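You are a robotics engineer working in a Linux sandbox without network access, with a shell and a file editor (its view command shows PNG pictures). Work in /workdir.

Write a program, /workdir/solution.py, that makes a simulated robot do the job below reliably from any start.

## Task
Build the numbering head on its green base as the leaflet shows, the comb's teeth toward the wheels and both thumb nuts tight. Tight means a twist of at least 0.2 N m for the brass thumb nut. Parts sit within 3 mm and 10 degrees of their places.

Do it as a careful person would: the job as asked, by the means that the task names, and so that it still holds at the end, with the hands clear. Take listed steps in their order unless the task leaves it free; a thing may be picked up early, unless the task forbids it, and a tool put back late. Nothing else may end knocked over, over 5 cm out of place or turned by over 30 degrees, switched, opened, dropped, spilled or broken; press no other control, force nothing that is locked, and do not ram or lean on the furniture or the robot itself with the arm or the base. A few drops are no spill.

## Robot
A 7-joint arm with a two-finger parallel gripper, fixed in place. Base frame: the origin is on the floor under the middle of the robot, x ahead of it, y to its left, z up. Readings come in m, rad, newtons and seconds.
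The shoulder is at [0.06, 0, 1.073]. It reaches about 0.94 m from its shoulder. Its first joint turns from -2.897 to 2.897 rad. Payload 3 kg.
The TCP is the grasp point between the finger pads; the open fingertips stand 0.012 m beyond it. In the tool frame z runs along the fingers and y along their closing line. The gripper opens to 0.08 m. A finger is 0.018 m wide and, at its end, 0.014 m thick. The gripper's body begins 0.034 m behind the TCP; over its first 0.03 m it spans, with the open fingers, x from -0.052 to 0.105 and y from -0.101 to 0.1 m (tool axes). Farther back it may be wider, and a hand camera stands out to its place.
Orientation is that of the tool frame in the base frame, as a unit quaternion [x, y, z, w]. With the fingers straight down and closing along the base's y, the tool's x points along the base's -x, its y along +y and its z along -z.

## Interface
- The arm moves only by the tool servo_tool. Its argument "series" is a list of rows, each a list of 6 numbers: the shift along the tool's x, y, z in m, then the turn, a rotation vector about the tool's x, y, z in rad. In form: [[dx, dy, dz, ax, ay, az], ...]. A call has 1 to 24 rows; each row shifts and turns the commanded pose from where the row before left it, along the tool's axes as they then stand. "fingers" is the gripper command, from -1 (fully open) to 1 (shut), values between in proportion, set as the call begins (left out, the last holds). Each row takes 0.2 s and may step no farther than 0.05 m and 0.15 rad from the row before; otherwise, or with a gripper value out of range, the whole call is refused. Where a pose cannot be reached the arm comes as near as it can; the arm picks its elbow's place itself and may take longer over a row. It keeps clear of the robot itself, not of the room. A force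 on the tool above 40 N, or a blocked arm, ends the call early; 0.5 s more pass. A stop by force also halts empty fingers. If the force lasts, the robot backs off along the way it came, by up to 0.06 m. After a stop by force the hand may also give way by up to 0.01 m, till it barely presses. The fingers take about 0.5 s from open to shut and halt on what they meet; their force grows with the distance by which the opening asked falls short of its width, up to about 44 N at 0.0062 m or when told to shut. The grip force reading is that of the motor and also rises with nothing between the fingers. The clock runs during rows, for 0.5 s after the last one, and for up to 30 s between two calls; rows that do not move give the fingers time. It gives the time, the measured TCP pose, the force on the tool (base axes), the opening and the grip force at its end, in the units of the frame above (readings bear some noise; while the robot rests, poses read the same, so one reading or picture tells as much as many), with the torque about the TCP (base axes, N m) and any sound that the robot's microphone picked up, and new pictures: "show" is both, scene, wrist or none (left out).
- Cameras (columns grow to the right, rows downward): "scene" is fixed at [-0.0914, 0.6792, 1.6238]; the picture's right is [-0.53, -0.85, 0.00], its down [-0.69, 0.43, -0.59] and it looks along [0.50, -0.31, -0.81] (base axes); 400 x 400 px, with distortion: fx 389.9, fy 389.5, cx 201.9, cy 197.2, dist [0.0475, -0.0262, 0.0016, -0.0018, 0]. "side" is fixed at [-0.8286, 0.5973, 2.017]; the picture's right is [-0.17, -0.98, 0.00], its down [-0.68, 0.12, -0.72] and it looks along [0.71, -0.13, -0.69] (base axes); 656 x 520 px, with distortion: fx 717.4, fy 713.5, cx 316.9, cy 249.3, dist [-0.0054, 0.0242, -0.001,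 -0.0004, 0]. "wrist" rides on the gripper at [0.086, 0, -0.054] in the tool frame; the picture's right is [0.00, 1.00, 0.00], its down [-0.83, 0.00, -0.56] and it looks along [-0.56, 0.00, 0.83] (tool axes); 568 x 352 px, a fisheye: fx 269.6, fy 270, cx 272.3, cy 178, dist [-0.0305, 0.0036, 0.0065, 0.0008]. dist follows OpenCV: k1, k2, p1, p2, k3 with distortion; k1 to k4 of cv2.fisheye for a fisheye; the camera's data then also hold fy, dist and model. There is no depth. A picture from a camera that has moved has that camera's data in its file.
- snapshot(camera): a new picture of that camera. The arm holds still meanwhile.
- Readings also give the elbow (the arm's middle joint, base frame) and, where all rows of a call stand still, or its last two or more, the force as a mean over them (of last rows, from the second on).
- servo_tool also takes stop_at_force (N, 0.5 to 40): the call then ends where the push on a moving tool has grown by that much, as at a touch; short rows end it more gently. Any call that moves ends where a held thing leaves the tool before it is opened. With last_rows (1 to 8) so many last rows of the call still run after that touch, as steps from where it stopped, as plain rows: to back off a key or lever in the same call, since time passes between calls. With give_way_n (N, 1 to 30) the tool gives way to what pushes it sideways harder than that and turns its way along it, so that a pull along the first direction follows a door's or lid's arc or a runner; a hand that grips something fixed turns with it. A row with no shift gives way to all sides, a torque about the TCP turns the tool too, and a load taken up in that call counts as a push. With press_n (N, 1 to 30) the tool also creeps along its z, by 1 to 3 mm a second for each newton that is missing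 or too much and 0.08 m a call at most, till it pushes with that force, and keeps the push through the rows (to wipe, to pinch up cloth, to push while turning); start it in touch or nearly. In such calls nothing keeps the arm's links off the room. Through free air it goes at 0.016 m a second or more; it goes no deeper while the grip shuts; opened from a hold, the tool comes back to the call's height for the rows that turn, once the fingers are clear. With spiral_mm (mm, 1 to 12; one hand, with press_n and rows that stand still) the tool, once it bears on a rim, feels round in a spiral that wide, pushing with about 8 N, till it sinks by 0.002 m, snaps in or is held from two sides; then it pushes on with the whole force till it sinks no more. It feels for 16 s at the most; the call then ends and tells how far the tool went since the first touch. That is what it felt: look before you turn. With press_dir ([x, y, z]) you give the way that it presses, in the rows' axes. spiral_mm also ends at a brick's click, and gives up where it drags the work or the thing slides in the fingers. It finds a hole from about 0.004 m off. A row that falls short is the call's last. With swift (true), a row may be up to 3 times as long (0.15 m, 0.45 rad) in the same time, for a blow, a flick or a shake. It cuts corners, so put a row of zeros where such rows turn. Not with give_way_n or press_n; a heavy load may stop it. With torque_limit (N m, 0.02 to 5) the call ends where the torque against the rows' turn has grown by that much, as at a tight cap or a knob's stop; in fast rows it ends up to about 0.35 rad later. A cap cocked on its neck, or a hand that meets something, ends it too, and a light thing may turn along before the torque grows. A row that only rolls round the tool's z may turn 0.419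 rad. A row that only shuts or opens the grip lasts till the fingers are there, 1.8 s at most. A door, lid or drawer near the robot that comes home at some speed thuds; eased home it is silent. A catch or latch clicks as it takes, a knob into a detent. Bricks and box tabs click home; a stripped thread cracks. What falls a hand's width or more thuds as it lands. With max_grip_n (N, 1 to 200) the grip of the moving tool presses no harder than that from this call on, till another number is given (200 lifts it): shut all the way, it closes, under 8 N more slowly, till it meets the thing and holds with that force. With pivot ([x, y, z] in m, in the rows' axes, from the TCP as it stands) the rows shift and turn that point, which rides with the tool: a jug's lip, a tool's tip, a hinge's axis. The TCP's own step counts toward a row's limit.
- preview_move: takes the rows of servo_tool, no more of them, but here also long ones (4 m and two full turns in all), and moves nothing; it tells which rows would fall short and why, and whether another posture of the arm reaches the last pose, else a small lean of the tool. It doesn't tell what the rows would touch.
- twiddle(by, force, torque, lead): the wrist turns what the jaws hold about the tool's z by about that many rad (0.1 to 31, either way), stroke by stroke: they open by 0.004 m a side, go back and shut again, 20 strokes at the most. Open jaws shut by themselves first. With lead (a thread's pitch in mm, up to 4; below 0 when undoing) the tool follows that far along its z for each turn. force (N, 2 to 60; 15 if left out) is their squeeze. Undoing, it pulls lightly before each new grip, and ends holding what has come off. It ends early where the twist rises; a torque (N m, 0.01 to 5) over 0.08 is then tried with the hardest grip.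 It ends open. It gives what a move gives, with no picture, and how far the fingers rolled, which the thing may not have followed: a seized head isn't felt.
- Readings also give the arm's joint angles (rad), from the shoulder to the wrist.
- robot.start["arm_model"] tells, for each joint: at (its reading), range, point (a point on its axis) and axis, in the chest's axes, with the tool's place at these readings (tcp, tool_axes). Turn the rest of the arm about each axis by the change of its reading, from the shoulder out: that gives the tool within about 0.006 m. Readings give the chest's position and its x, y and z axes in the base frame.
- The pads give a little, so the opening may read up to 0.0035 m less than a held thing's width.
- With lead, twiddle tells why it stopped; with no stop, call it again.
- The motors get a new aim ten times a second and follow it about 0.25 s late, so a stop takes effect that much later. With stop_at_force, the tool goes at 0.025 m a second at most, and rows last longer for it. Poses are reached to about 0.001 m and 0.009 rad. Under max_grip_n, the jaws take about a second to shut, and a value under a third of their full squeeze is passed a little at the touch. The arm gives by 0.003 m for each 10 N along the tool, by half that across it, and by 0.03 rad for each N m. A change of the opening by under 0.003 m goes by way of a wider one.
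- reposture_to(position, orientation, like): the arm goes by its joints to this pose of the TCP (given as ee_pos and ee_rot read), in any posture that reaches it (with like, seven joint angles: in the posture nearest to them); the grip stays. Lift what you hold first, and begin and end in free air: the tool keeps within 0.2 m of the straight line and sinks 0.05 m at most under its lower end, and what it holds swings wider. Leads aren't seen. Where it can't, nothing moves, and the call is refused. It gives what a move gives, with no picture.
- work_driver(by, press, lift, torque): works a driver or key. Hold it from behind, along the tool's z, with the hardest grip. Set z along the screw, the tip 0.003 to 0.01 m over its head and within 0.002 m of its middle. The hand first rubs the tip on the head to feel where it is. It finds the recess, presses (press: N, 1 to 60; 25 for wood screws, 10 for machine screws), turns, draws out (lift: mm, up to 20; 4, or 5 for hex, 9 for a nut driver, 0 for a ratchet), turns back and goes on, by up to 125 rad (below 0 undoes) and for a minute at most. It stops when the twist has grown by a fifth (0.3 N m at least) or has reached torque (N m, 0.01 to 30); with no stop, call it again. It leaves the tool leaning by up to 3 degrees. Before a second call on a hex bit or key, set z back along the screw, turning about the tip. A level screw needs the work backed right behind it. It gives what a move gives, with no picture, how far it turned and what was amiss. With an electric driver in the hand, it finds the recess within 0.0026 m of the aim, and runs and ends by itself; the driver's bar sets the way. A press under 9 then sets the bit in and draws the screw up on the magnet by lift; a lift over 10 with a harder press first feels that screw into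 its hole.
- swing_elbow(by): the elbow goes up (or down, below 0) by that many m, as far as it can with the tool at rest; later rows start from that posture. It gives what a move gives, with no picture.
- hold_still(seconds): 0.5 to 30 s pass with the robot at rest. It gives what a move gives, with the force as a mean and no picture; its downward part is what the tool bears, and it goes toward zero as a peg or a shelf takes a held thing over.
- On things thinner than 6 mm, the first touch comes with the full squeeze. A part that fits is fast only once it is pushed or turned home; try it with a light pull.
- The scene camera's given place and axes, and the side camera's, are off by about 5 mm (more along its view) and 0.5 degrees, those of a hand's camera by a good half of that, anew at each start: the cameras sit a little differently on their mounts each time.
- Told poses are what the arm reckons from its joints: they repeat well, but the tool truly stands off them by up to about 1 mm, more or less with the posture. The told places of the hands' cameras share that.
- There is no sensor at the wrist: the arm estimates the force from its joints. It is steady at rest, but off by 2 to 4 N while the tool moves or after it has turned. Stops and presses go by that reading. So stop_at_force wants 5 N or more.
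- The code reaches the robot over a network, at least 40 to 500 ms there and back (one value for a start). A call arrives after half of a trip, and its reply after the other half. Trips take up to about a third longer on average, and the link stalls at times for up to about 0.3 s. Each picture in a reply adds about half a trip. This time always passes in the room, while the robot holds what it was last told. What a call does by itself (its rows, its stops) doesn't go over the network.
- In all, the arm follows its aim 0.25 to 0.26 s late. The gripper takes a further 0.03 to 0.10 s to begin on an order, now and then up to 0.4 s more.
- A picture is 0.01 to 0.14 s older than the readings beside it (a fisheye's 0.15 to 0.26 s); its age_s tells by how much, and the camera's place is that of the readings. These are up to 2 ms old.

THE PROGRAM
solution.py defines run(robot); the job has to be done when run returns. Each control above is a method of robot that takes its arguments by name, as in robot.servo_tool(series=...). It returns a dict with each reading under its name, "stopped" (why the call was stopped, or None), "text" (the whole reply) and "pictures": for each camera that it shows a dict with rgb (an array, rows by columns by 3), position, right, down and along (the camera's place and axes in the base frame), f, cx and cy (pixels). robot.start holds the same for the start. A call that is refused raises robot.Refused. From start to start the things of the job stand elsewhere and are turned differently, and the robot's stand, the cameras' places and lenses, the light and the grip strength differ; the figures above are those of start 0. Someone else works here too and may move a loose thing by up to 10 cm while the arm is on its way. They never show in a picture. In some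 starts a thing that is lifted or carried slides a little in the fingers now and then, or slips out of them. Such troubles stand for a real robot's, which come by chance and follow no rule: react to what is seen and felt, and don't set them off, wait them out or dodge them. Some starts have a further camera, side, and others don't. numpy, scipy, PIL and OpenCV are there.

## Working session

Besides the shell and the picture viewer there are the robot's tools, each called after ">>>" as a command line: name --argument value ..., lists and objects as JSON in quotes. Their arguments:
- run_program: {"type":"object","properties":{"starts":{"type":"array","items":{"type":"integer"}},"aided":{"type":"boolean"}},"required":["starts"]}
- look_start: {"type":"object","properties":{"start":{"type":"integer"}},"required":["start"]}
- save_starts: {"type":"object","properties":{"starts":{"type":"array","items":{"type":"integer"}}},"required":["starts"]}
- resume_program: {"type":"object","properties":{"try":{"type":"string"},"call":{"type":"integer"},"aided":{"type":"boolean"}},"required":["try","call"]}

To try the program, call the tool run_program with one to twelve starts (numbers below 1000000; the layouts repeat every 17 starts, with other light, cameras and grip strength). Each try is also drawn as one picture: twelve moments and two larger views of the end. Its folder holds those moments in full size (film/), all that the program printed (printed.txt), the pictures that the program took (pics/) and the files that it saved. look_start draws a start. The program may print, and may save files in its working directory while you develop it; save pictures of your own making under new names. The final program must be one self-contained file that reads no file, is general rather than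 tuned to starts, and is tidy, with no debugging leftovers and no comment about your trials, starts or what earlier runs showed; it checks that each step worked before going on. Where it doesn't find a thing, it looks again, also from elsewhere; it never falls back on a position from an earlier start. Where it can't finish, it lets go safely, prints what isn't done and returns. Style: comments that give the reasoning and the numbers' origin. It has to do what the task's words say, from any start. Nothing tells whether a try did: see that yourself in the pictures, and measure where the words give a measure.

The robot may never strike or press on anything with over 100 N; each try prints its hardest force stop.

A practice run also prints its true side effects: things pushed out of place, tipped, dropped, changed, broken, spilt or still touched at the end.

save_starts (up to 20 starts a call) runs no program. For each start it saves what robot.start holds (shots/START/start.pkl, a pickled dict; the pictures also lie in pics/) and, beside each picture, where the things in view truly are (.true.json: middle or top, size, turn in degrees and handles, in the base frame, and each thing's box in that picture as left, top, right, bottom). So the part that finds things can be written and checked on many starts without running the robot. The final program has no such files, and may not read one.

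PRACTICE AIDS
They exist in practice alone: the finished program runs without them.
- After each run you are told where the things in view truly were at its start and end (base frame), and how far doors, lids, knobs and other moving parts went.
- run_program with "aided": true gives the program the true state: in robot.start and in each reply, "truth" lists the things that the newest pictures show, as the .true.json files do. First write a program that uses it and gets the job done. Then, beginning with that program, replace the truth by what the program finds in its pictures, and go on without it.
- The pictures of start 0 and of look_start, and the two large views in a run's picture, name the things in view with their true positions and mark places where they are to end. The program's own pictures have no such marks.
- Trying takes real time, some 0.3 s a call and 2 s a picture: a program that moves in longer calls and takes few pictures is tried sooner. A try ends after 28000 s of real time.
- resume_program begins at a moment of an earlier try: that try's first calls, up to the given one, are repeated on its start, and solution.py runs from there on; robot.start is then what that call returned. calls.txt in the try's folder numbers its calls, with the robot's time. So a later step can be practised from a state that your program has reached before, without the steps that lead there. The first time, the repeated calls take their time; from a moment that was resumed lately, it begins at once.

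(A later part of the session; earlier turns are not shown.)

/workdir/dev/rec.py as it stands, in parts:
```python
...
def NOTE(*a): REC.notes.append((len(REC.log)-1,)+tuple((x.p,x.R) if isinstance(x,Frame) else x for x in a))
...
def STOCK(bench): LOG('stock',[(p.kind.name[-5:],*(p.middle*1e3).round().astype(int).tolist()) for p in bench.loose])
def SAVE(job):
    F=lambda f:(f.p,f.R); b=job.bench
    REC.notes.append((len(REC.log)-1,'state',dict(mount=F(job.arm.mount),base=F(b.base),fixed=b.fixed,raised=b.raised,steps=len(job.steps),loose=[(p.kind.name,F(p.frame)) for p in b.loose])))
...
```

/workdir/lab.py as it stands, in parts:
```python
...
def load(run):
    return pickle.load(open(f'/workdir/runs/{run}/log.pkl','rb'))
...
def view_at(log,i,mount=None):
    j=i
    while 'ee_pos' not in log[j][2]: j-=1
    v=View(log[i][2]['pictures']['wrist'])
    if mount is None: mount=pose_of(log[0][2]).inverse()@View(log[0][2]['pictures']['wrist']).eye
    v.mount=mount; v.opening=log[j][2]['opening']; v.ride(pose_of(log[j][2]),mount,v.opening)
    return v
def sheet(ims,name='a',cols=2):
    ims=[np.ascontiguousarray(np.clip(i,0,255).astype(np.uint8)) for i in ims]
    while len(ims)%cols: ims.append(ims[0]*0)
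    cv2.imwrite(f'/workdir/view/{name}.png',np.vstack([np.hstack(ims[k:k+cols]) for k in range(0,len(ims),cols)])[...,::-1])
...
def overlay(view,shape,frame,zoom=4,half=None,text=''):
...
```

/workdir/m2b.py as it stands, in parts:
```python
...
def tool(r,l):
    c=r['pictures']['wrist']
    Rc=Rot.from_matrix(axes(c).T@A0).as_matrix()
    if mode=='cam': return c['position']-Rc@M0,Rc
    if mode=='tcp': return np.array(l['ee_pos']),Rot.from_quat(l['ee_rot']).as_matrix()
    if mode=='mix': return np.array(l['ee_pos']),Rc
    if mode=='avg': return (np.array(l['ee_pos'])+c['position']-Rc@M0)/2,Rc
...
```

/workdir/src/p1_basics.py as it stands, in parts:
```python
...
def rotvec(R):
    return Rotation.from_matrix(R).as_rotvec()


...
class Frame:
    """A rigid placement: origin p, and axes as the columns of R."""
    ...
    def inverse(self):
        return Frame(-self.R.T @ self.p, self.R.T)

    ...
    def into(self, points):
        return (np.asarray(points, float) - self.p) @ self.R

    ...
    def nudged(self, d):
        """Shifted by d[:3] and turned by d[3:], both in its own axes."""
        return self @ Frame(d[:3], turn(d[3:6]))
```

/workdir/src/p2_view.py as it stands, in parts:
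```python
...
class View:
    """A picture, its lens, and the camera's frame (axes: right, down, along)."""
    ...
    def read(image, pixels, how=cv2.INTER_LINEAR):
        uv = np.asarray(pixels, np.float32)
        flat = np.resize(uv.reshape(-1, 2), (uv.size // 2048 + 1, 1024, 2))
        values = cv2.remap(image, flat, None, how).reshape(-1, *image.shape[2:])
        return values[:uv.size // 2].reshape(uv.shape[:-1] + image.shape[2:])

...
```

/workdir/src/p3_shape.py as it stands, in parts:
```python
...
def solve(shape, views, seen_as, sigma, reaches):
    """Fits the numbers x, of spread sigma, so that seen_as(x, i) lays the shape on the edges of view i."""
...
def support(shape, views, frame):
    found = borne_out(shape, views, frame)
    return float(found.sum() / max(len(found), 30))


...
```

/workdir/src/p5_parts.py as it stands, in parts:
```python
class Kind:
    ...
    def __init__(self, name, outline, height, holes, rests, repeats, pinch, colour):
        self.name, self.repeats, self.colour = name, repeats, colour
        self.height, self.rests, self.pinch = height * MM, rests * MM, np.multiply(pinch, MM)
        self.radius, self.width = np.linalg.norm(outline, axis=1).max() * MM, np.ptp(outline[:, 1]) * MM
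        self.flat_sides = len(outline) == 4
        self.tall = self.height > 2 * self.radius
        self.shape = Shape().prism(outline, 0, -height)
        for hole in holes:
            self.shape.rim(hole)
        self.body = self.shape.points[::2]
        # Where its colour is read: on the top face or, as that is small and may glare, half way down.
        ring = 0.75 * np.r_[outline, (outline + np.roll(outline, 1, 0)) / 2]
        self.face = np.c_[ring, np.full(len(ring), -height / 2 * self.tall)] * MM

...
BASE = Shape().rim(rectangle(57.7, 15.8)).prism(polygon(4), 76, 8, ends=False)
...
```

```bash
cd /workdir; tail -n +12 runs/011_start3/dev.txt | cut -c1-200
```

```text
STEP 1 black ratchet call 18
 hover black ratchet sup 0.52 [0.25 0.09 0.59] err [0.4 0.2 0.6] tilt 0
 pick black ratchet yaw -1.02 lean 0.00 spare 246 open 0.04948275200514976
 hand sup 0.66 [-0.75 -0.03 -1.06] [-0.09  1.05 -7.5 ] err [-0.5 -0.3  1.8] tilt 1 op 0.0262
 thread True depth 35.8 drop 48 F [-0.8, -0.6, 1.3] yaw -0.46
 seat sup 0.49 [-0.04 -0.06  0.63] err [ 0.2 -0.   0.2] tilt 0 t 58.1
STEP 2 steel wheel call 30
 hover steel wheel sup 0.81 [ 0.19  0.31 -0.  ] err [-0.1  0.1  0.8] tilt 0
 pick steel wheel yaw -0.73 lean 0.00 spare 88 open 0.057999999999999996
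 hand sup 0.77 [-0.52  0.03  0.01] [-0.03 -0.55  0.  ] err [ 0.1 -0.1  0.9] tilt 1 op 0.0375
 thread True depth 38.4 drop 42 F [-1.9, -0.7, -2.3] yaw -0.44
 seat sup 0.67 [ 0.11 -0.16  0.29] err [ 0.3 -0.1 -0.1] tilt 0 t 77.4
STEP 3 black ratchet call 42
 hover black ratchet sup 0.52 [0.5  0.18 0.56] err [1.  0.1 0.6] tilt 0
 pick black ratchet yaw -0.67 lean 0.00 spare 233 open 0.04948275200514976
 hand sup 0.68 [ 0.44  0.09 -1.13] [-0.02  0.1  -6.96] err [0.  0.6 0.8] tilt 0 op 0.0262
 thread True depth 36.1 drop 36 F [-0.1, 1.2, -0.2] yaw -0.34
 seat sup 0.50 [ 0.4  -0.15  0.51] err [ 0.6 -0.1  0.1] tilt 0 t 96.6
STEP 4 steel wheel call 54
 hover steel wheel sup 0.80 [ 0.18  0.67 -0.09] err [ 0.2 -0.   0.8] tilt 0
 pick steel wheel yaw -0.81 lean 0.00 spare 47 open 0.057999999999999996
 hand sup 0.73 [-1.2   0.04  0.32] [ 0.04 -0.1  -0.  ] err [0.7 0.1 0.8] tilt 1 op 0.0375
 thread True depth 39.1 drop 30 F [-1.2, 0.3, 0.8] yaw -0.44
 seat sup 0.72 [ 0.53 -0.24  0.5 ] err [-0.2 -0.2  0.1] tilt 0 t 115.1
STEP 5 black ratchet call 66
 hover black ratchet sup 0.48 [0.67 0.41 0.69] err [ 0.5 -0.3  0.4] tilt 0
 pick black ratchet yaw -0.97 lean 0.00 spare 213 open 0.04948275200514976
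 hand sup 0.63 [-0.01  0.04 -0.34] [-0.08  0.12  0.5 ] err [0.4 0.9 0.7] tilt 1 op 0.0302
 thread True depth 36.8 drop 24 F [0.2, 1.1, 1.8] yaw -0.32
 seat sup 0.54 [-0.23 -0.14  0.33] err [-0.  -0.1 -0. ] tilt 0 t 134.5
STEP 6 steel wheel call 78
 hover steel wheel sup 0.80 [0.3  0.37 0.05] err [ 0.6 -0.1  0.7] tilt 0
 pick steel wheel yaw -0.68 lean 0.00 spare 29 open 0.057999999999999996
 hand sup 0.76 [-0.73  0.06  0.07] [ 0.03 -0.05  0.  ] err [-0.1  0.6  0.2] tilt 1 op 0.0375
 thread True depth 38.2 drop 18 F [-0.1, 0.3, -1.4] yaw -0.43
 seat sup 0.72 [-0.11 -0.41  0.08] err [ 0.1  0.6 -0.3] tilt 0 t 152.2
STEP 7 black ratchet call 90
 hover black ratchet sup 0.50 [0.64 0.44 0.54] err [1.1 0.7 0.1] tilt 0
 pick black ratchet yaw -0.98 lean 0.00 spare 183 open 0.04948275200514976
 hand sup 0.65 [ 0.08  0.07 -0.59] [-0.01  0.28 -0.11] err [-0.1  0.9  0.4] tilt 0 op 0.03
 thread True depth 36.1 drop 12 F [1.4, 0.4, -0.4] yaw -0.34
 seat sup 0.55 [-0.41 -0.09  0.23] err [-0.2 -0.1 -0.2] tilt 0 t 171.2
STEP 8 steel wheel call 102
 hover steel wheel sup 0.80 [0.18 0.64 0.01] err [ 0.6 -0.3  0.7] tilt 0
 pick steel wheel yaw -0.88 lean 0.13 spare 28 open 0.057999999999999996
 hand sup 0.73 [-0.95  0.04  0.69] [-0.02 -0.03  0.  ] err [0.2 1.4 0.6] tilt 0 op 0.0375
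 thread True depth 33.1 drop 10 F [1.3, 1.4, -3.0] yaw -0.17
 seat sup 0.69 [-0.21 -0.34  0.06] err [ 0.   0.7 -0.3] tilt 0 t 189.9
STEP 9 black ratchet call 114
 hover black ratchet sup 0.49 [0.52 0.55 0.51] err [0.4 0.8 0.3] tilt 0
 pick black ratchet yaw -0.66 lean 0.00 spare 171 open 0.04948275200514976
 hand sup 0.65 [ 0.29  0.08 -0.47] [-0.02  0.3  -0.35] err [-0.1  0.9  0.8] tilt 0 op 0.03
 thread True depth 27.8 drop 8 F [-0.2, 0.2, 1.7] yaw -0.23
 seat sup 0.58 [ 0.26 -0.15  0.34] err [ 0.5  0.9 -0. ] tilt 0 t 208.2
STEP 10 steel wheel call 126
 hover steel wheel sup 0.66 [ 0.22  0.6  -0.05] err [0.2 0.4 0.7] tilt 0
 pick steel wheel yaw -0.82 lean 0.39 spare 15 open 0.057999999999999996
 hand sup 0.63 [-1.16  0.07  0.83] [0.03 0.39 0.  ] err [-0.3  2.2 -0.3] tilt 0 op 0.0375
 thread True depth 24.4 drop 8 F [-1.0, 3.6, -2.5] yaw -0.17
 seat sup 0.66 [-0.12  0.    0.74] err [0.1 0.  0.4] tilt 0 t 226.6
STEP 11 brass wheel call 138
 hover brass wheel sup 0.79 [ 0.03  0.72 -0.03] err [-0.2 -0.2  0.6] tilt 0
 pick brass wheel yaw -0.75 lean 0.13 spare 16 open 0.057999999999999996
 hand sup 0.74 [-0.83  0.05  0.31] [-0.03 -0.15 -0.  ] err [0.5 0.6 0.8] tilt 0 op 0.0375
 thread True depth 18.1 drop 6 F [-2.1, 0.6, -0.1] yaw -0.17
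 seat sup 0.69 [-0.16 -0.41 -0.05] err [ 0.1 -0.4  0.6] tilt 0 t 244.1
STEP 12 sleeve call 150
 hover sleeve sup 0.88 [ 0.25 -0.08  0.85] err [-0.1 -0.6  1.7] tilt 0
 pick sleeve yaw -0.71 lean 0.00 spare 74 open 0.04
 hand sup 0.82 [0.02 0.06 0.02] [0.19 0.17 0.  ] err [ 0.4 -0.   2.3] tilt 0 op 0.0192
   short stopped in row 6: the force on the tool changed by as much as was asked; the commanded pose now lies on the row's line, as far along as the tool got [ -0.96  -0.94 -71.04  -0.7    4.27  -4.81
 thread False depth 9.2 drop 0 F [-0.5, 0.4, -3.5] yaw 0.15
 hand sup 0.82 [-0.21  0.03 -0.1 ] [-0.    1.27  0.  ] err [ 0.3 -0.6  1.3] tilt 1 op 0.0192
   short stopped in row 5: the force on the tool changed by as much as was asked; the commanded pose now lies on the row's line, as far along as the tool got [ -2.23   0.4  -71.52  -2.66  -2.34   3.63
 thread False depth 8.7 drop 0 F [0.8, -0.5, -0.3] yaw 0.15
 hand sup 0.69 [-0.11  0.04 -0.08] [-0.    0.61  0.  ] err [ 0.9 -0.5  1.3] tilt 0 op 0.0192
   short stopped in row 5: the force on the tool changed by as much as was asked; the commanded pose now lies on the row's line, as far along as the tool got [ -2.15  -0.16 -71.71   3.69   4.5    1.59
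 thread False depth 8.6 drop 0 F [1.5, 0.5, 1.3] yaw 0.41
 hand sup 0.73 [-0.06 -0.02 -0.05] [0.03 0.27 0.  ] err [ 0.9 -0.5  1.9] tilt 0 op 0.0192
   short stopped in row 3: the force on the tool changed by as much as was asked; the commanded pose now lies on the row's line, as far along as the tool got [ -3.77   0.71 -84.41  -4.45   2.57  -4.43
 thread False depth -4.2 drop 0 F [-2.8, -0.2, -1.8] yaw 0.41
 hand sup 0.69 [ 0.01  0.03 -0.26] [-0.03  0.74  0.  ] err [0.3 0.  2. ] tilt 0 op 0.0189
 thread True depth 78.0 drop 0 F [0.1, -1.4, 2.8] yaw 0.42
 seat sup 0.67 [0.41 0.1  1.25] err [-0.   0.7  0.9] tilt 0 t 290.4
STEP 13 comb call 182
 hover comb sup 0.90 [ 0.02 -0.11  0.17] err [0.4 0.3 1.1] tilt 0 dyaw -0
  teeth margin 0.63
 pick comb yaw 0.69 lean 0.00 spare 10 open 0.04
 hand sup 0.69 [-0.99  0.05  0.09] [ 0.16  0.91 -0.01] err [ 0.9 -0.4  0.6] tilt 0 dyaw 0 op 0.02
 thread True depth 82.3 drop 0 F [1.1, -1.9, 0.9] yaw -2.60
 seat sup 0.56 [ 0.23 -0.11  1.05] err [0.3 0.1 0.7] tilt 0 dyaw -0 t 314.6
STEP 14 top plate call 195
 hover top plate sup 0.81 [ 0.31 -0.32  0.67] err [ 0.4 -0.2  0.4] tilt 0 dyaw 180
 pick top plate yaw -1.89 lean 0.00 spare 68 open 0.052000000000000005
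 hand sup 0.69 [ 0.23  0.03 -0.58] [-0.03  0.69 -0.19] err [ 0.5 -0.4  0.8] tilt 0 dyaw 180 op 0.0319
 thread True depth 8.7 drop 6 F [0.2, 0.4, -0.5] yaw 0.61
 seat sup 0.70 [-0.15 -0.11  1.2 ] err [ 0.1 -0.1  0.8] tilt 0 dyaw -0 t 335.7
STEP 15 thumb nut call 208
 hover thumb nut sup 0.54 [1.   0.73 0.4 ] err [1.2 0.6 0.3] tilt 0
 pick thumb nut yaw -0.85 lean 0.00 spare 283 open 0.0464
 hand sup 0.64 [ 0.31  0.05 -0.55] [ 0.01 -0.46  0.  ] err [-0.5 -0.2  0.2] tilt 0 op 0.0257
   short stopped in row 2: the force on the tool changed by as much as was asked; the commanded pose now lies on the row's line, as far along as the tool got [ 1.04  0.02 -7.32  1.18  1.48 -2.06] [0.9
 nut touch True depth -2.8 [0.9, -1.7, 0.5]
   short stopped in row 3: the force on the tool changed by as much as was asked; the commanded pose now lies on the row's line, as far along as the tool got [-0.04 -0.    5.    0.01 -0.01 -2.26] [-4.
  turned, sank 0.4 caught True rose 0.0 [-4.0, -1.0, 0.3] stopped in row 3: the force on the tool changed by as much as was asked; the commanded pose now lies on the row's line, as far along as the to
 twiddle None 16.755 None sup 0.53 [-0.18  0.11  5.15] err [0.4 0.7 1.8] tilt 0
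 twiddle None 18.85 None sup 0.53 [-0.26  0.02  2.54] err [0.3 0.6 2.2] tilt 0
 twiddle the twist at the wrist rose to the torque asked for 7.819 None sup 0.42 [ 0.15 -0.68  0.86] err [0.7 0.9 0.5] tilt 0
STEP 16 thumb nut call 238
 hover thumb nut sup 0.64 [-1.28 -0.67  0.32] err [-0.5 -0.7 -0.2] tilt 0
 pick thumb nut yaw 2.40 lean 0.52 spare 11 open 0.0464
 hand sup 0.61 [ 0.48  0.06 -0.84] [-0.01 -1.86 -0.  ] err [ 0.3  1.3 -0.3] tilt 0 op 0.0246
 hover thumb nut sup 0.60 [-0.68 -0.77  0.62] err [0.9 1.2 0.2] tilt 0
 pick thumb nut yaw -0.74 lean 0.00 spare 283 open 0.0464
 hand sup 0.62 [ 0.25  0.02 -0.56] [-0.01 -0.63 -0.  ] err [-0.3 -0.5  1.3] tilt 0 op 0.0246
   short stopped in row 2: the force on the tool changed by as much as was asked; the commanded pose now lies on the row's line, as far along as the tool got [-0.49  0.42 -7.5  -2.2  -0.77 -1.76] [-1.
 nut touch True depth -3.0 [-1.2, -4.7, -0.2]
   short stopped in row 3: the force on the tool changed by as much as was asked; the commanded pose now lies on the row's line, as far along as the tool got [-0.05 -0.01  5.    0.    0.    0.  ] [3.2
  turned, sank 0.5 caught True rose 0.0 [3.2, -5.0, -0.2] stopped in row 3: the force on the tool changed by as much as was asked; the commanded pose now lies on the row's line, as far along as the to
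 twiddle None 16.581 None sup 0.52 [-0.14 -0.08  5.2 ] err [-0.3  0.4  1.8] tilt 0
 twiddle None 18.85 None sup 0.50 [ 0.06 -0.02  2.23] err [-0.1  0.5  1.8] tilt 0
 twiddle the twist at the wrist rose to the torque asked for 7.365 None sup 0.59 [-0.14 -0.28  1.6 ] err [-0.3  0.2  1.2] tilt 0
END t 817.9 cpu 19
```

View /workdir/runs/011_start3/film.png

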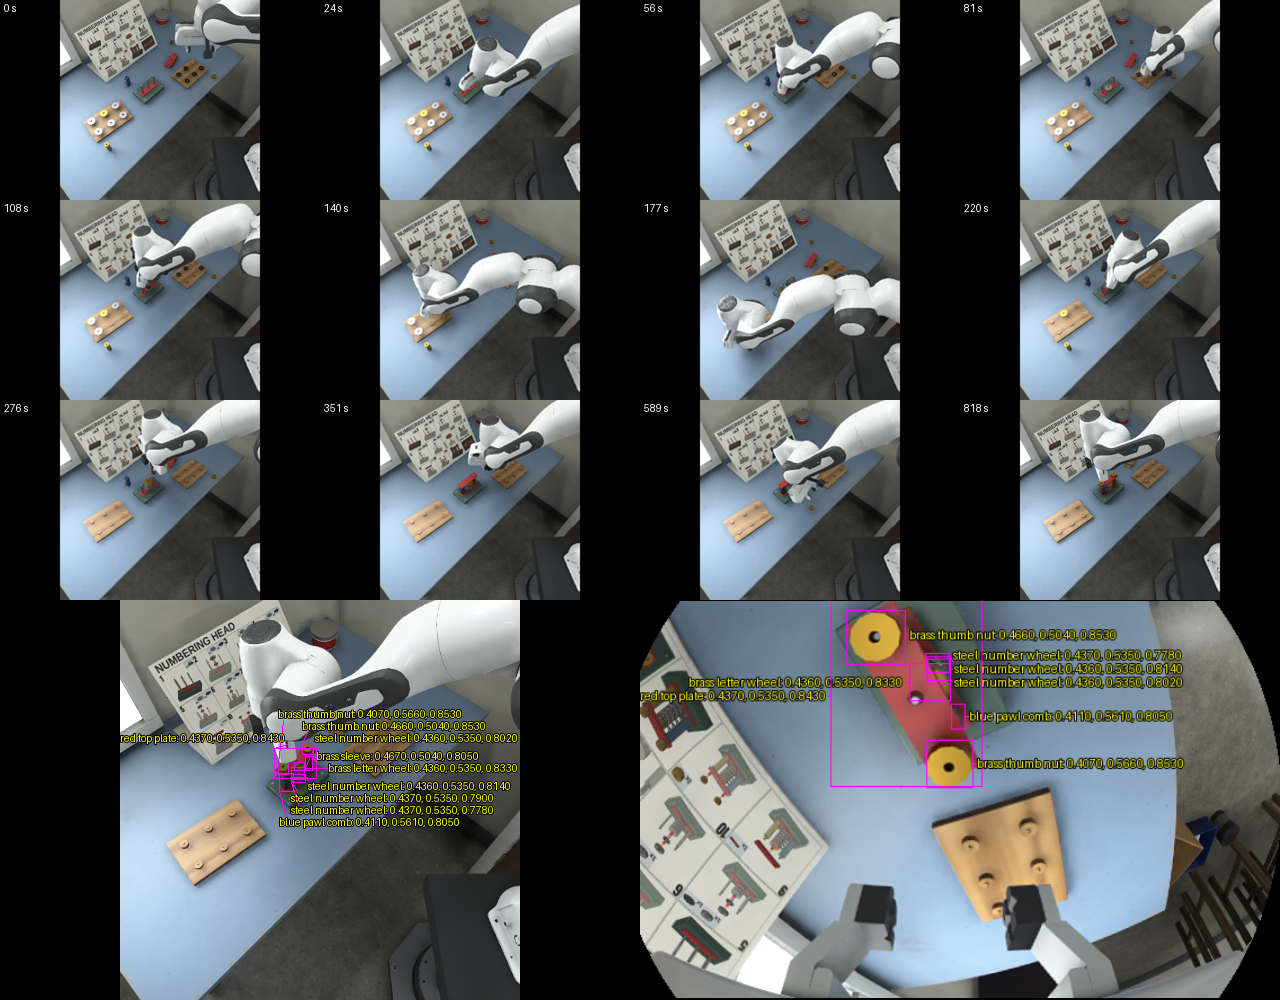

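```bash
cd /workdir; cat >> lab.py <<'E'
LOG=NOTE=STOCK=SAVE=lambda *a:None
ERR=lambda *a:''
def calls(log,a,b,B=None):
    for i in range(a,min(b,len(log))):
        n,k,r=log[i]
        if 'ee_pos' not in r: print(i,n); continue
        p=np.array(r['ee_pos']); p=B.into(p) if B else p
        print(i,n[:5],len(k.get('series',[])),{x:(round(y,2) if isinstance(y,float) else y) for x,y in k.items() if x!='series'},'t',r['t'],(p*1e3).round(1),'F',r['wrist_force'],'T',r['torque'],'op',r['opening'],(r['stopped'] or '')[:38],r.get('sound') or '')
def state(notes,call=10**9):
    s=[n for n in notes if n[1]=='state' and n[0]<=call][-1][2]
    return Frame(*s['base']),Frame(*s['mount']),s
E
cat > e7.py <<'E'
exec(open('/workdir/lab.py').read())
log,notes=load('011_start3'); B,M,s=state(notes)
calls(log,155,182,B); calls(log,213,238,B)
print(log[219][2]['text'][-600:]); print(log[235-3][2]['text'])
E
python3 e7.py
```

```text
155 servo 2 {} t 252.9 [354.4 105.3  46.4] F [0.4, -1.5, -0.7] T [0.27, -0.13, 0.27] op 0.0192  
156 servo 15 {} t 256.7 [-43.6  -0.7 152.4] F [0.2, -0.5, -0.6] T [0.04, -0.11, 0.15] op 0.0192  
157 snapshot
158 servo 2 {} t 258.1 [-43.4  -0.4 143.5] F [-0.1, -1.5, -0.5] T [0.3, -0.04, 0.19] op 0.0192  
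159 servo 18 {'stop_at_force': 8} t 259.9 [-43.4  -0.9 129.8] F [-0.5, 0.4, -3.5] T [-0.32, -0.04, -0.11] op 0.0192 stopped in row 6: the force on the too 
160 servo 4 {} t 261.3 [-43.7  -0.9 151.4] F [0.3, 0.6, -1.3] T [-0.31, -0.06, -0.1] op 0.0192  
161 servo 5 {} t 263.0 [-42.9   0.3 153.3] F [0.1, 0.1, -2.8] T [-0.19, 0.06, -0.09] op 0.0192  
162 snapshot
163 servo 2 {} t 264.4 [-44.5  -0.2 143.9] F [0.5, -0.3, -1.6] T [-0.36, -0.17, 0.21] op 0.0192  
164 servo 18 {'stop_at_force': 8} t 266.2 [-43.9  -0.7 130.2] F [0.8, -0.5, -0.3] T [0.11, 0.22, -0.28] op 0.0192 stopped in row 5: the force on the too 
165 servo 4 {} t 267.7 [-43.7  -0.6 150.5] F [0.4, 0.6, -2.8] T [0.14, 0.31, -0.14] op 0.0192  
166 servo 6 {} t 269.6 [-43.4  -0.3 153.2] F [-0.8, 0.6, -1.8] T [-0.01, 0.13, -0.25] op 0.0192  
167 snapshot
168 servo 2 {} t 271.0 [-43.3   1.1 144.2] F [-2.5, 0.2, -2.6] T [0.25, -0.12, -0.38] op 0.0192  
169 servo 18 {'stop_at_force': 8} t 272.6 [-43.    1.  130.3] F [1.5, 0.5, 1.3] T [-0.43, 0.13, 0.08] op 0.0192 stopped in row 5: the force on the too 
170 servo 4 {} t 274.1 [-43.1   1.1 150.7] F [1.2, 1.4, -0.9] T [-0.22, 0.28, 0.01] op 0.0192  
171 servo 5 {} t 275.9 [-42.9   0.4 152.8] F [1.0, -0.3, -1.9] T [-0.11, 0.28, 0.09] op 0.0192  
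172 snapshot
173 servo 2 {} t 277.4 [-42.1  -0.6 144.1] F [2.6, -0.5, -0.5] T [-0.12, 0.39, 0.14] op 0.0189  
174 servo 18 {'stop_at_force': 8} t 278.6 [-42.1  -0.4 143. ] F [-2.8, -0.2, -1.8] T [-0.04, -0.29, -0.11] op 0.0189 stopped in row 3: the force on the too 
175 servo 3 {} t 279.9 [-41.7  -0.6 155.6] F [0.1, -0.1, -2.1] T [-0.18, 0.0, -0.1] op 0.0189  
176 servo 5 {} t 281.5 [-43.2  -0.9 153.6] F [-1.5, -0.8, -1.7] T [-0.04, -0.19, 0.03] op 0.0189  
177 snapshot
178 servo 2 {} t 283.0 [-44.5   0.5 143.3] F [-1.7, 0.7, -2.1] T [-0.13, -0.12, -0.01] op 0.0189  
179 servo 18 {'stop_at_force': 8} t 287.2 [-44.3   0.3  60.5] F [0.1, -1.4, 2.8] T [0.36, 0.06, 0.18] op 0.0189  
180 servo 2 {'fingers': 0.2} t 288.5 [-45.1   1.   58.3] F [1.7, 0.9, 0.0] T [0.06, 0.1, 0.29] op 0.0319  
181 servo 6 {} t 290.4 [-44.8   1.3 116.4] F [1.2, 0.4, 0.9] T [-0.05, -0.17, -0.1] op 0.0319  
213 servo 2 {} t 345.7 [-331.4  201.2    0.4] F [0.1, 0.0, -2.4] T [-0.17, 0.31, -0.11] op 0.0257  
214 servo 24 {} t 351.3 [-108.    44.6  117.7] F [-3.3, -0.6, -3.4] T [-0.15, -0.08, -0.04] op 0.0257  
215 servo 9 {} t 353.8 [-43.4  -0.3 109.8] F [-3.4, -1.8, -4.0] T [-0.16, -0.25, -0.14] op 0.0257  
216 snapshot
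217 servo 2 {} t 355.2 [-43.2   0.1 100.4] F [-4.6, -0.2, -3.6] T [-0.18, -0.47, -0.13] op 0.0257  
218 servo 2 {'stop_at_force': 6} t 356.3 [-43.   -0.4  97.5] F [0.9, -1.7, 0.5] T [0.23, 0.11, 0.0] op 0.0246 stopped in row 2: the force on the too 
219 servo 24 {'press_n': 5} t 361.8 [-42.9   0.8  97. ] F [-2.4, -6.5, 5.4] T [0.65, 0.4, 0.1] op 0.0246  
220 servo 6 {'press_n': 5} t 363.7 [-42.4   0.4  97.1] F [1.1, -0.4, 5.6] T [0.29, 0.73, 0.11] op 0.0246  
221 servo 3 {'stop_at_force': 6} t 365.1 [-42.4   0.4  97.1] F [-4.0, -1.0, 0.3] T [0.14, 0.01, 0.18] op 0.0246 stopped in row 3: the force on the too 
222 servo 1 {} t 366.0 [-42.4   0.4  97.1] F [-3.9, -0.6, -0.2] T [0.09, 0.0, 0.18] op 0.0246  
223 servo 2 {'fingers': 0.04} t 367.3 [-43.6  -0.4  96.8] F [1.3, -0.2, -1.3] T [0.21, 0.09, -0.07] op 0.0386  
224 servo 2 {} t 368.3 [-44.4  -1.2  98.9] F [-0.5, -0.4, -0.4] T [0.27, -0.06, -0.03] op 0.0386  
225 twidd 0 {'by': 31, 'force': 15, 'torque': 0.35, 'lead': 1.0} t 429.4 [-43.    0.1  96.7] F [3.2, 0.1, -0.8] T [0.33, 0.44, 0.13] op 0.0386  
226 servo 2 {'fingers': 0.04} t 430.5 [-43.    0.1  96.7] F [3.4, 0.8, -0.4] T [0.28, 0.44, 0.15] op 0.0386  
227 servo 4 {} t 432.0 [-43.1   0.4 118.5] F [2.5, 0.5, 0.2] T [0.41, 0.2, -0.05] op 0.0386  
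228 snapshot
229 servo 6 {} t 434.2 [-43.4  -0.2  97.1] F [1.6, 0.5, 0.3] T [0.33, 0.07, -0.07] op 0.0386  
230 twidd 0 {'by': 31, 'force': 15, 'torque': 0.35, 'lead': 1.0} t 504.8 [-43.5   0.5  95.8] F [2.1, 1.2, 0.9] T [0.24, 0.22, -0.11] op 0.0386  
231 servo 2 {'fingers': 0.04} t 505.9 [-43.5   0.5  95.8] F [2.9, 1.0, 1.1] T [0.26, 0.27, -0.12] op 0.0386  
232 servo 4 {} t 507.4 [-43.4   0.8 117. ] F [2.8, 0.0, 0.9] T [0.21, 0.51, -0.03] op 0.0386  
233 snapshot
234 servo 6 {} t 509.6 [-42.9  -0.6  94.2] F [1.9, 1.1, 1.2] T [0.24, 0.16, 0.13] op 0.0386  
235 twidd 0 {'by': 31, 'force': 15, 'torque': 0.35, 'lead': 1.0} t 557.2 [-43.6   1.4  97.5] F [-2.1, 0.1, -2.2] T [0.05, -0.3, -0.01] op 0.0402 the twist at the wrist rose to the tor 
236 servo 2 {'fingers': 0.04} t 558.5 [-43.6   1.4  97.5] F [-1.9, 0.7, -1.7] T [0.02, -0.32, 0.01] op 0.0383  
237 servo 4 {} t 560.0 [-43.7   1.4 119.4] F [-0.9, 0.1, -3.1] T [-0.01, -0.12, -0.01] op 0.0383  
t: 361.8
ee_pos: [0.4669, 0.5051, 0.8666]
ee_rot: [-0.277, 0.961, -0.002, -0.003]
wrist_force: [-2.4, -6.5, 5.4]
torque: [0.65, 0.4, 0.1]
opening: 0.0246
grip_force: 22.6
joint angles: [0.927, 0.564, -0.038, 1.82, 0.03, 0.766, 0.311]
elbow: [0.2061, 0.189, 1.296]
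joints allow a turn about the tool's z of: [2.269, -4.538]
chest position: [-0.0001, -0.0001, 1.073]
chest axes: [[1.0, 0.0, 0.0002], [0.0, 1.0, 0.0002], [-0.0002, -0.0002, 1.0]]
t: 507.4
ee_pos: [0.4673, 0.5048, 0.8866]
ee_rot: [0.619, 0.785, -0.001, -0.002]
wrist_force: [2.8, 0.0, 0.9]
mean force: [2.71, 0.37, 0.54]
torque: [0.21, 0.51, -0.03]
opening: 0.0386
grip_force: 0.0
joint angles: [1.183, 0.552, -0.321, 1.819, 0.236, 0.81, 2.079]
elbow: [0.172, 0.2049, 1.301]
joints allow a turn about the tool's z of: [0.349, -6.283]
chest position: [0.0001, -0.0, 1.073]
chest axes: [[1.0, 0.0, 0.0], [0.0, 1.0, 0.0], [0.0, 0.0, 1.0]]
```

```bash
cd /workdir; sed -i 's/self.body = self.shape.points\[::2\]/self.body = self.shape.points/' src/p5_parts.py; cat > e8.py <<'E'
exec(open('/workdir/lab.py').read())
log,notes=load('011_start3'); print(log[235][2]['text'][:900])
cal=pickle.load(open('cal9.pkl','rb'))
ims=[]
for run in ['010_start27']:
    log,notes=load(run); B,M,s=state(notes); r9=cal['009_'+run[4:]]
    print(B.p*1e3,M.p*1e3,'| before',r9[0]*1e3,r9[2]*1e3,rotvec(M.R.T@r9[3])*1e3)
    idx=[i for i,c in enumerate(log) if c[0]=='snapshot'][:9]
    V=[view_at(log,i,M) for i in idx]; print('told',view_at(log,idx[0]).mount.p*1e3)
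    print([round(log[i][2]['pictures']['wrist'].get('age_s',0),2) for i in idx])
    print(np.array([support(BASE,[view_at(log,i,Frame(*r9[2:]))],Frame(*r9[:2])) for i in idx]))
    ims+=[overlay(v,BASE,B,2,110) for v in V[3:]]
sheet(ims,cols=3)
E
python3 e8.py
```

```text
t: 557.2
ee_pos: [0.467, 0.5042, 0.8671]
ee_rot: [-0.136, 0.991, 0.001, -0.006]
wrist_force: [-2.1, 0.1, -2.2]
mean force: [-1.9, -0.04, -1.81]
torque: [0.05, -0.3, -0.01]
opening: 0.0402
grip_force: 0.0
joint angles: [0.831, 0.562, 0.065, 1.824, -0.035, 0.766, 0.639]
elbow: [0.217, 0.1792, 1.297]
chest position: [0.0001, -0.0, 1.073]
chest axes: [[1.0, 0.0, 0.0], [0.0, 1.0, 0.0], [0.0, 0.0, 1.0]]
fingers rolled: 7.819
strokes: 5
stopped: the twist at the wrist rose to the torque asked for
[365.71 393.01 769.36] [ 85.62   2.98 -50.67] | before [365.85 393.14 769.18] [ 84.99   1.93 -50.79] [ 3.19  3.64 -4.55]
told [ 85.23   0.15 -53.52]
[0.23, 0.22, 0.21, 0.2, 0.21, 0.22, 0.22, 0.23, 0.21]
[0.14 0.43 0.59 0.3  0.55 0.64 0.39 0.7  0.73]
```

View /workdir/view/a.png

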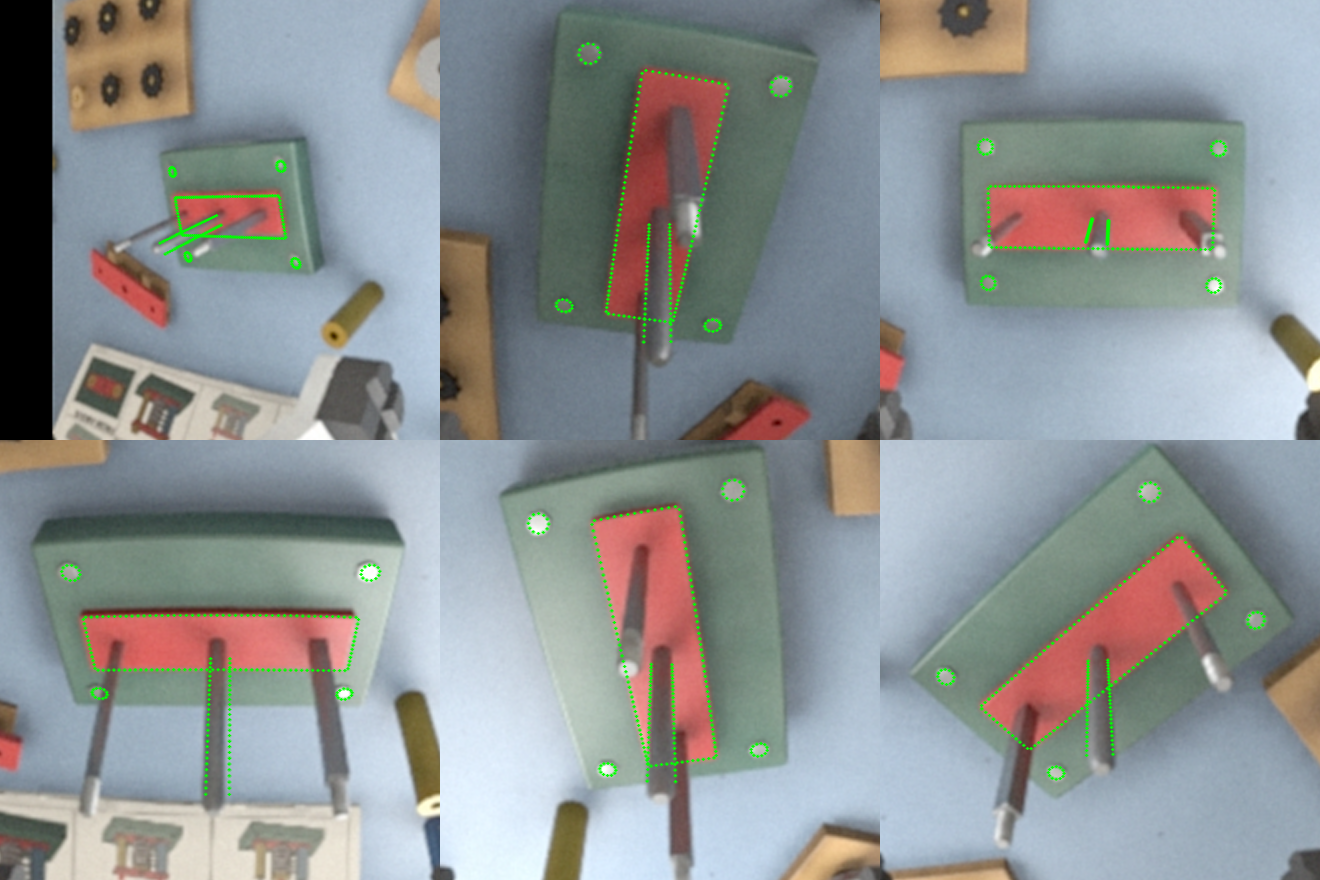

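```bash
cd /workdir; cat > e9.py <<'E'
exec(open('/workdir/lab.py').read())
def cal2(V,base,mount,rs,vs,vr,reaches):
    def seen_as(x,i): return (V[i].tool.nudged(x[12+6*i:18+6*i])@mount.nudged(x[6:12])).inverse()@base.nudged(x)
    x=solve(BASE,V,seen_as,[.01,.01,.005,0,0,.05]+[.004]*3+[rs]*3+([vs]*3+[vr]*3)*len(V),reaches)
    return base.nudged(x),mount.nudged(x[6:12]),x
for run in ['010_start27','010_start1','010_start15']:
    log,notes=load(run); B,M,s=state(notes)
    idx=[i for i,c in enumerate(log) if c[0]=='snapshot'][:9]
    V=[view_at(log,i) for i in idx]; M0=V[0].mount
    for name,sel,rs,vs,vr,re in (('all',range(9),.006,.0003,0,(18,10,5,3,2,1.5,1.5)),('long',range(9),.01,.0003,0,(18,10,5,5,4,3,3,2,2,1.5,1.5)),('loose',range(9),.01,.0005,.001,(18,10,5,5,4,3,3,2,2,1.5,1.5))):
        b,m,x=cal2([V[i] for i in sel],B,M0,rs,vs,vr,re)
        W=[view_at(log,i,m) for i in idx]
        print(run,name,b.p*1e3,m.p*1e3,x[9:12]*1e3,np.array([support(BASE,[v],b) for v in W]))
    print((x[12:].reshape(-1,6)*1e3).T)
E
python3 e9.py
```

```text
010_start27 all [365.63 393.16 769.33] [ 85.78   3.56 -49.31] [ -1.72 -14.73  -0.44] [0.58 0.59 0.7  0.51 0.68 0.71 0.4  0.74 0.64]
010_start27 long [365.64 393.15 769.3 ] [ 85.81   3.67 -49.25] [ -1.87 -15.16  -0.45] [0.6  0.6  0.7  0.5  0.68 0.71 0.4  0.73 0.64]
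010_start27 loose [365.62 393.21 769.84] [ 85.57   2.7  -50.5 ] [  0.24 -11.68   0.61] [0.44 0.47 0.69 0.53 0.63 0.74 0.37 0.68 0.68]
[[-0.33  0.24  0.22 -0.35  0.07  0.12 -0.08  0.19 -0.07]
 [-0.75 -0.92 -0.3   0.43  0.27 -0.32  1.58  0.3  -0.25]
 [-0.33  0.66  0.05  0.18 -0.04  0.07 -0.31 -0.1  -0.13]
 [ 1.01  1.19  0.35 -0.65 -0.43  0.15 -0.73 -0.45 -0.34]
 [-0.74  0.64  0.2  -0.19  0.08  0.14 -0.23  0.08 -0.  ]
 [ 0.6   0.22  0.24 -0.49 -0.01  0.28 -0.34 -0.29 -0.13]]
010_start1 all [331.52 571.52 769.52] [ 87.46  -3.89 -52.9 ] [ 2.14  2.75 -2.16] [0.72 0.74 0.72 0.61 0.67 0.8  0.79 0.77 0.71]
010_start1 long [331.51 571.53 769.54] [ 87.44  -3.9  -52.94] [ 2.25  2.81 -2.21] [0.72 0.75 0.72 0.61 0.66 0.8  0.79 0.77 0.71]
010_start1 loose [331.5  571.47 769.7 ] [ 87.2   -3.74 -53.39] [ 3.62  2.21 -2.31] [0.68 0.75 0.72 0.61 0.67 0.82 0.79 0.75 0.71]
[[-0.29  0.14  0.03  0.25 -0.43 -0.04  0.09  0.34 -0.09]
 [ 0.21 -0.08  0.34 -0.07 -0.08 -0.01  0.1  -0.26 -0.19]
 [-0.29  0.1  -0.02  0.19 -0.05 -0.07 -0.02  0.2  -0.04]
 [-0.19  0.03 -0.09 -0.12  0.45  0.23  0.32 -0.38 -0.26]
 [-0.62  0.32  0.07  0.34 -0.19 -0.01 -0.07  0.16  0.04]
 [-0.13 -0.07  0.02  0.22 -0.02  0.13 -0.17  0.03 -0.05]]
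010_start15 all [436.65 535.79 769.98] [ 85.18  -0.36 -57.35] [-0.1  -1.31  1.57] [0.73 0.79 0.77 0.66 0.76 0.81 0.81 0.78 0.79]
010_start15 long [436.65 535.78 769.97] [ 85.19  -0.35 -57.34] [-0.12 -1.34  1.6 ] [0.73 0.79 0.77 0.66 0.76 0.81 0.81 0.78 0.79]
010_start15 loose [436.65 535.75 769.73] [ 85.24  -0.29 -57.19] [-0.16 -1.58  1.46] [0.72 0.79 0.77 0.66 0.76 0.81 0.81 0.77 0.79]
[[ 0.1  -0.12 -0.18  0.06  0.03 -0.   -0.01  0.13 -0.04]
 [ 0.29 -0.29  0.05  0.13 -0.04  0.02 -0.2   0.14 -0.11]
 [-0.03  0.07 -0.17  0.05  0.   -0.08  0.04  0.08 -0.02]
 [-0.33  0.29  0.05 -0.13  0.04  0.07  0.29 -0.21 -0.07]
 [ 0.09 -0.02 -0.21  0.09  0.04  0.02 -0.01  0.05 -0.01]
 [-0.21  0.19 -0.03  0.05 -0.01  0.   -0.13  0.14  0.02]]
```

```bash
cd /workdir; cat > e10.py <<'E'
exec(open('/workdir/lab.py').read())
for run in ['010_start27','010_start1']:
    log,notes=load(run)
    idx=[i for i,c in enumerate(log) if c[0]=='snapshot'][:9]
    for i in idx:
        v=view_at(log,i); told=View(log[i][2]['pictures']['wrist']).eye; d=v.eye.inverse()@told
        print(i,d.p*1e3,rotvec(d.R)*1e3,log[i-1][2]['joint angles'],len(log[i-1][1]['series']),log[i-1][2]['t'])
    print({k:v for k,v in log[idx[0]][2]['pictures']['wrist'].items() if k!='rgb'}, list(log[idx[0]][2]))
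E
python3 e10.py
```

```text
2 [-0.71  0.02 -0.11] [-0.71 -1.3  -0.39] [0.81, -0.248, 0.099, 2.087, 0.021, 1.602, -0.017] 11 3.7
4 [-0.48  0.6  -0.11] [ 0.14 -1.31 -0.22] [0.593, 0.084, -0.099, 2.086, -0.087, 1.311, -0.237] 8 6.4
6 [-0.47  0.33 -0.45] [ 2.15 -1.29 -1.07] [0.815, 0.054, 0.15, 2.122, 0.059, 1.312, 0.173] 8 9.0
8 [-1.    0.24 -0.02] [-0.17  0.16 -0.9 ] [1.121, 0.342, 0.271, 1.751, 0.11, 1.349, 0.581] 8 11.6
10 [ 1.04 -0.75  0.13] [-0.54  1.49 -0.36] [0.967, 0.115, -0.005, 2.402, 0.0, 0.621, 1.576] 15 18.6
12 [-0.16  0.38 -0.17] [ 0.79 -0.52 -1.17] [0.794, 0.307, 0.108, 1.922, 0.019, 1.361, 0.106] 16 22.7
14 [-0.77 -0.15 -0.05] [ 0.81  0.17 -1.97] [0.787, -0.091, 0.145, 2.756, -0.096, 0.229, 0.234] 8 25.4
16 [-0.86 -1.25 -0.84] [ 2.96 -2.96 -2.24] [0.763, 0.108, 0.108, 2.414, -0.012, 0.621, -1.307] 14 29.2
18 [-0.51 -1.9  -0.96] [ 3.99 -0.96 -2.01] [0.717, 0.11, 0.183, 2.396, -0.175, 0.579, -2.143] 10 32.1
{'position': array([0.27, 0.28, 1.23]), 'right': array([-0.79,  0.61, -0.  ]), 'down': array([0.58, 0.76, 0.29]), 'along': array([ 0.18,  0.23, -0.96]), 'f': 269.6, 'cx': 272.3, 'cy': 178.0, 'fy': 270.0, 'dist': array([-0.03,  0.  ,  0.01,  0.  ]), 'model': 'fisheye', 'age_s': 0.235} ['stopped', 'text', 'taken', 'truth', 'pictures']
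2 [1.72 0.18 0.43] [0.03 1.26 2.21] [0.709, 0.222, 0.497, 1.56, -0.089, 1.688, 0.07] 13 4.2
4 [1.07 0.02 0.26] [1.43 3.2  1.5 ] [0.499, 0.333, 0.311, 1.756, -0.086, 1.417, 0.073] 8 7.2
6 [ 0.7  -0.26  0.21] [1.34 2.21 4.07] [0.798, 0.515, 0.443, 1.522, -0.061, 1.463, 0.471] 8 10.2
8 [ 1.05 -0.53  0.38] [2.22 1.89 0.82] [1.141, 0.794, 0.485, 1.094, -0.099, 1.573, 0.785] 7 12.9
10 [-0.16  0.85  0.4 ] [-0.47 -0.81  1.24] [1.033, 0.476, 0.136, 1.864, -0.087, 0.806, 1.833] 15 20.2
12 [1.23 0.08 0.29] [ 1.74 -0.32  3.75] [0.819, 0.782, 0.393, 1.229, -0.105, 1.6, 0.401] 16 24.7
14 [ 0.99 -0.35 -0.39] [1.35 0.51 0.64] [0.843, 0.269, 0.314, 2.265, -0.424, 0.415, 0.724] 8 27.7
16 [2.13 0.63 0.34] [2.7  0.88 2.16] [0.543, 0.518, 0.604, 1.913, -0.389, 0.831, -0.836] 14 31.8
18 [1.95 1.62 1.02] [0.22 1.43 2.85] [0.475, 0.572, 0.723, 1.864, -0.609, 0.876, -1.67] 10 35.1
{'position': array([0.26, 0.45, 1.23]), 'right': array([-0.91,  0.42, -0.  ]), 'down': array([0.4 , 0.87, 0.29]), 'along': array([ 0.12,  0.26, -0.96]), 'f': 269.6, 'cx': 272.3, 'cy': 178.0, 'fy': 270.0, 'dist': array([-0.03,  0.  ,  0.01,  0.  ]), 'model': 'fisheye', 'age_s': 0.183} ['stopped', 'text', 'taken', 'truth', 'pictures']
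```

```bash
cd /workdir; cat > e11.py <<'E'
exec(open('/workdir/e9.py').read().split("for run in")[0])
for run in ['010_start27','010_start1','010_start15','010_start3']:
    log,notes=load(run); B,M,s=state(notes)
    idx=[i for i,c in enumerate(log) if c[0]=='snapshot'][:9]
    for w in (-0.5,0,0.5,1):
        V=[view_at(log,i) for i in idx]; M0=V[0].mount
        for i,v in zip(idx,V):
            d=v.tool.inverse()@View(log[i][2]['pictures']['wrist']).eye@M0.inverse()
            v.tool=v.tool.nudged(w*np.r_[d.p,rotvec(d.R)])
        b,m,x=cal2(V,B,M0,.008,.0006,0,(18,10,5,4,3,2,1.5,1.5))
        e=x[12:].reshape(-1,6)[:,:3]*1e3
        print(run,w,b.p*1e3,m.p*1e3,x[9:12]*1e3,'rms %.2f max %.2f'%(e.std(),abs(e).max()))
E
python3 e11.py
```

```text
010_start27 -0.5 [364.8  392.99 770.2 ] [ 86.29   2.71 -50.62] [  0.14 -11.95   0.45] rms 0.60 max 1.78
010_start27 0 [365.57 393.3  769.93] [ 85.57   2.55 -50.53] [  0.1  -11.19   0.61] rms 0.59 max 1.84
010_start27 0.5 [366.34 393.6  769.64] [ 84.86   2.4  -50.42] [  0.02 -10.49   0.72] rms 0.59 max 1.89
010_start27 1 [367.11 393.9  769.38] [ 84.14   2.26 -50.33] [-0.02 -9.83  0.8 ] rms 0.60 max 1.93
010_start1 -0.5 [332.02 572.05 769.92] [ 86.94  -3.4  -53.46] [ 2.83  3.55 -1.29] rms 0.30 max 0.67
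010_start1 0 [331.54 571.51 769.63] [ 87.25  -3.7  -53.28] [ 3.27  2.08 -2.27] rms 0.23 max 0.49
010_start1 0.5 [331.06 570.98 769.36] [ 87.56  -4.02 -53.13] [ 3.71  0.71 -3.21] rms 0.19 max 0.40
010_start1 1 [330.58 570.45 769.11] [ 87.87  -4.37 -52.98] [ 4.14 -0.58 -4.09] rms 0.19 max 0.52
010_start15 -0.5 [437.28 535.57 770.36] [ 84.72  -0.53 -57.86] [-0.15 -1.    1.33] rms 0.18 max 0.50
010_start15 0 [436.65 535.75 769.66] [ 85.23  -0.28 -57.12] [-0.14 -1.59  1.41] rms 0.16 max 0.43
010_start15 0.5 [436.01 535.94 768.95] [ 85.73  -0.02 -56.38] [-0.1  -2.17  1.48] rms 0.16 max 0.48
010_start15 1 [435.38 536.13 768.25] [ 86.24   0.24 -55.64] [-0.11 -2.79  1.54] rms 0.19 max 0.56
010_start3 -0.5 [437.21 535.3  769.43] [ 84.44  -1.16 -53.5 ] [-3.56 -2.25 -0.95] rms 0.21 max 0.38
010_start3 0 [437.15 536.11 769.44] [ 84.5   -0.64 -53.63] [-2.38 -1.63 -1.28] rms 0.17 max 0.45
010_start3 0.5 [437.08 536.91 769.45] [ 84.57  -0.12 -53.74] [-1.22 -1.02 -1.59] rms 0.17 max 0.54
010_start3 1 [437.02 537.71 769.46] [ 84.64   0.4  -53.87] [-0.09 -0.44 -1.87] rms 0.20 max 0.63
```

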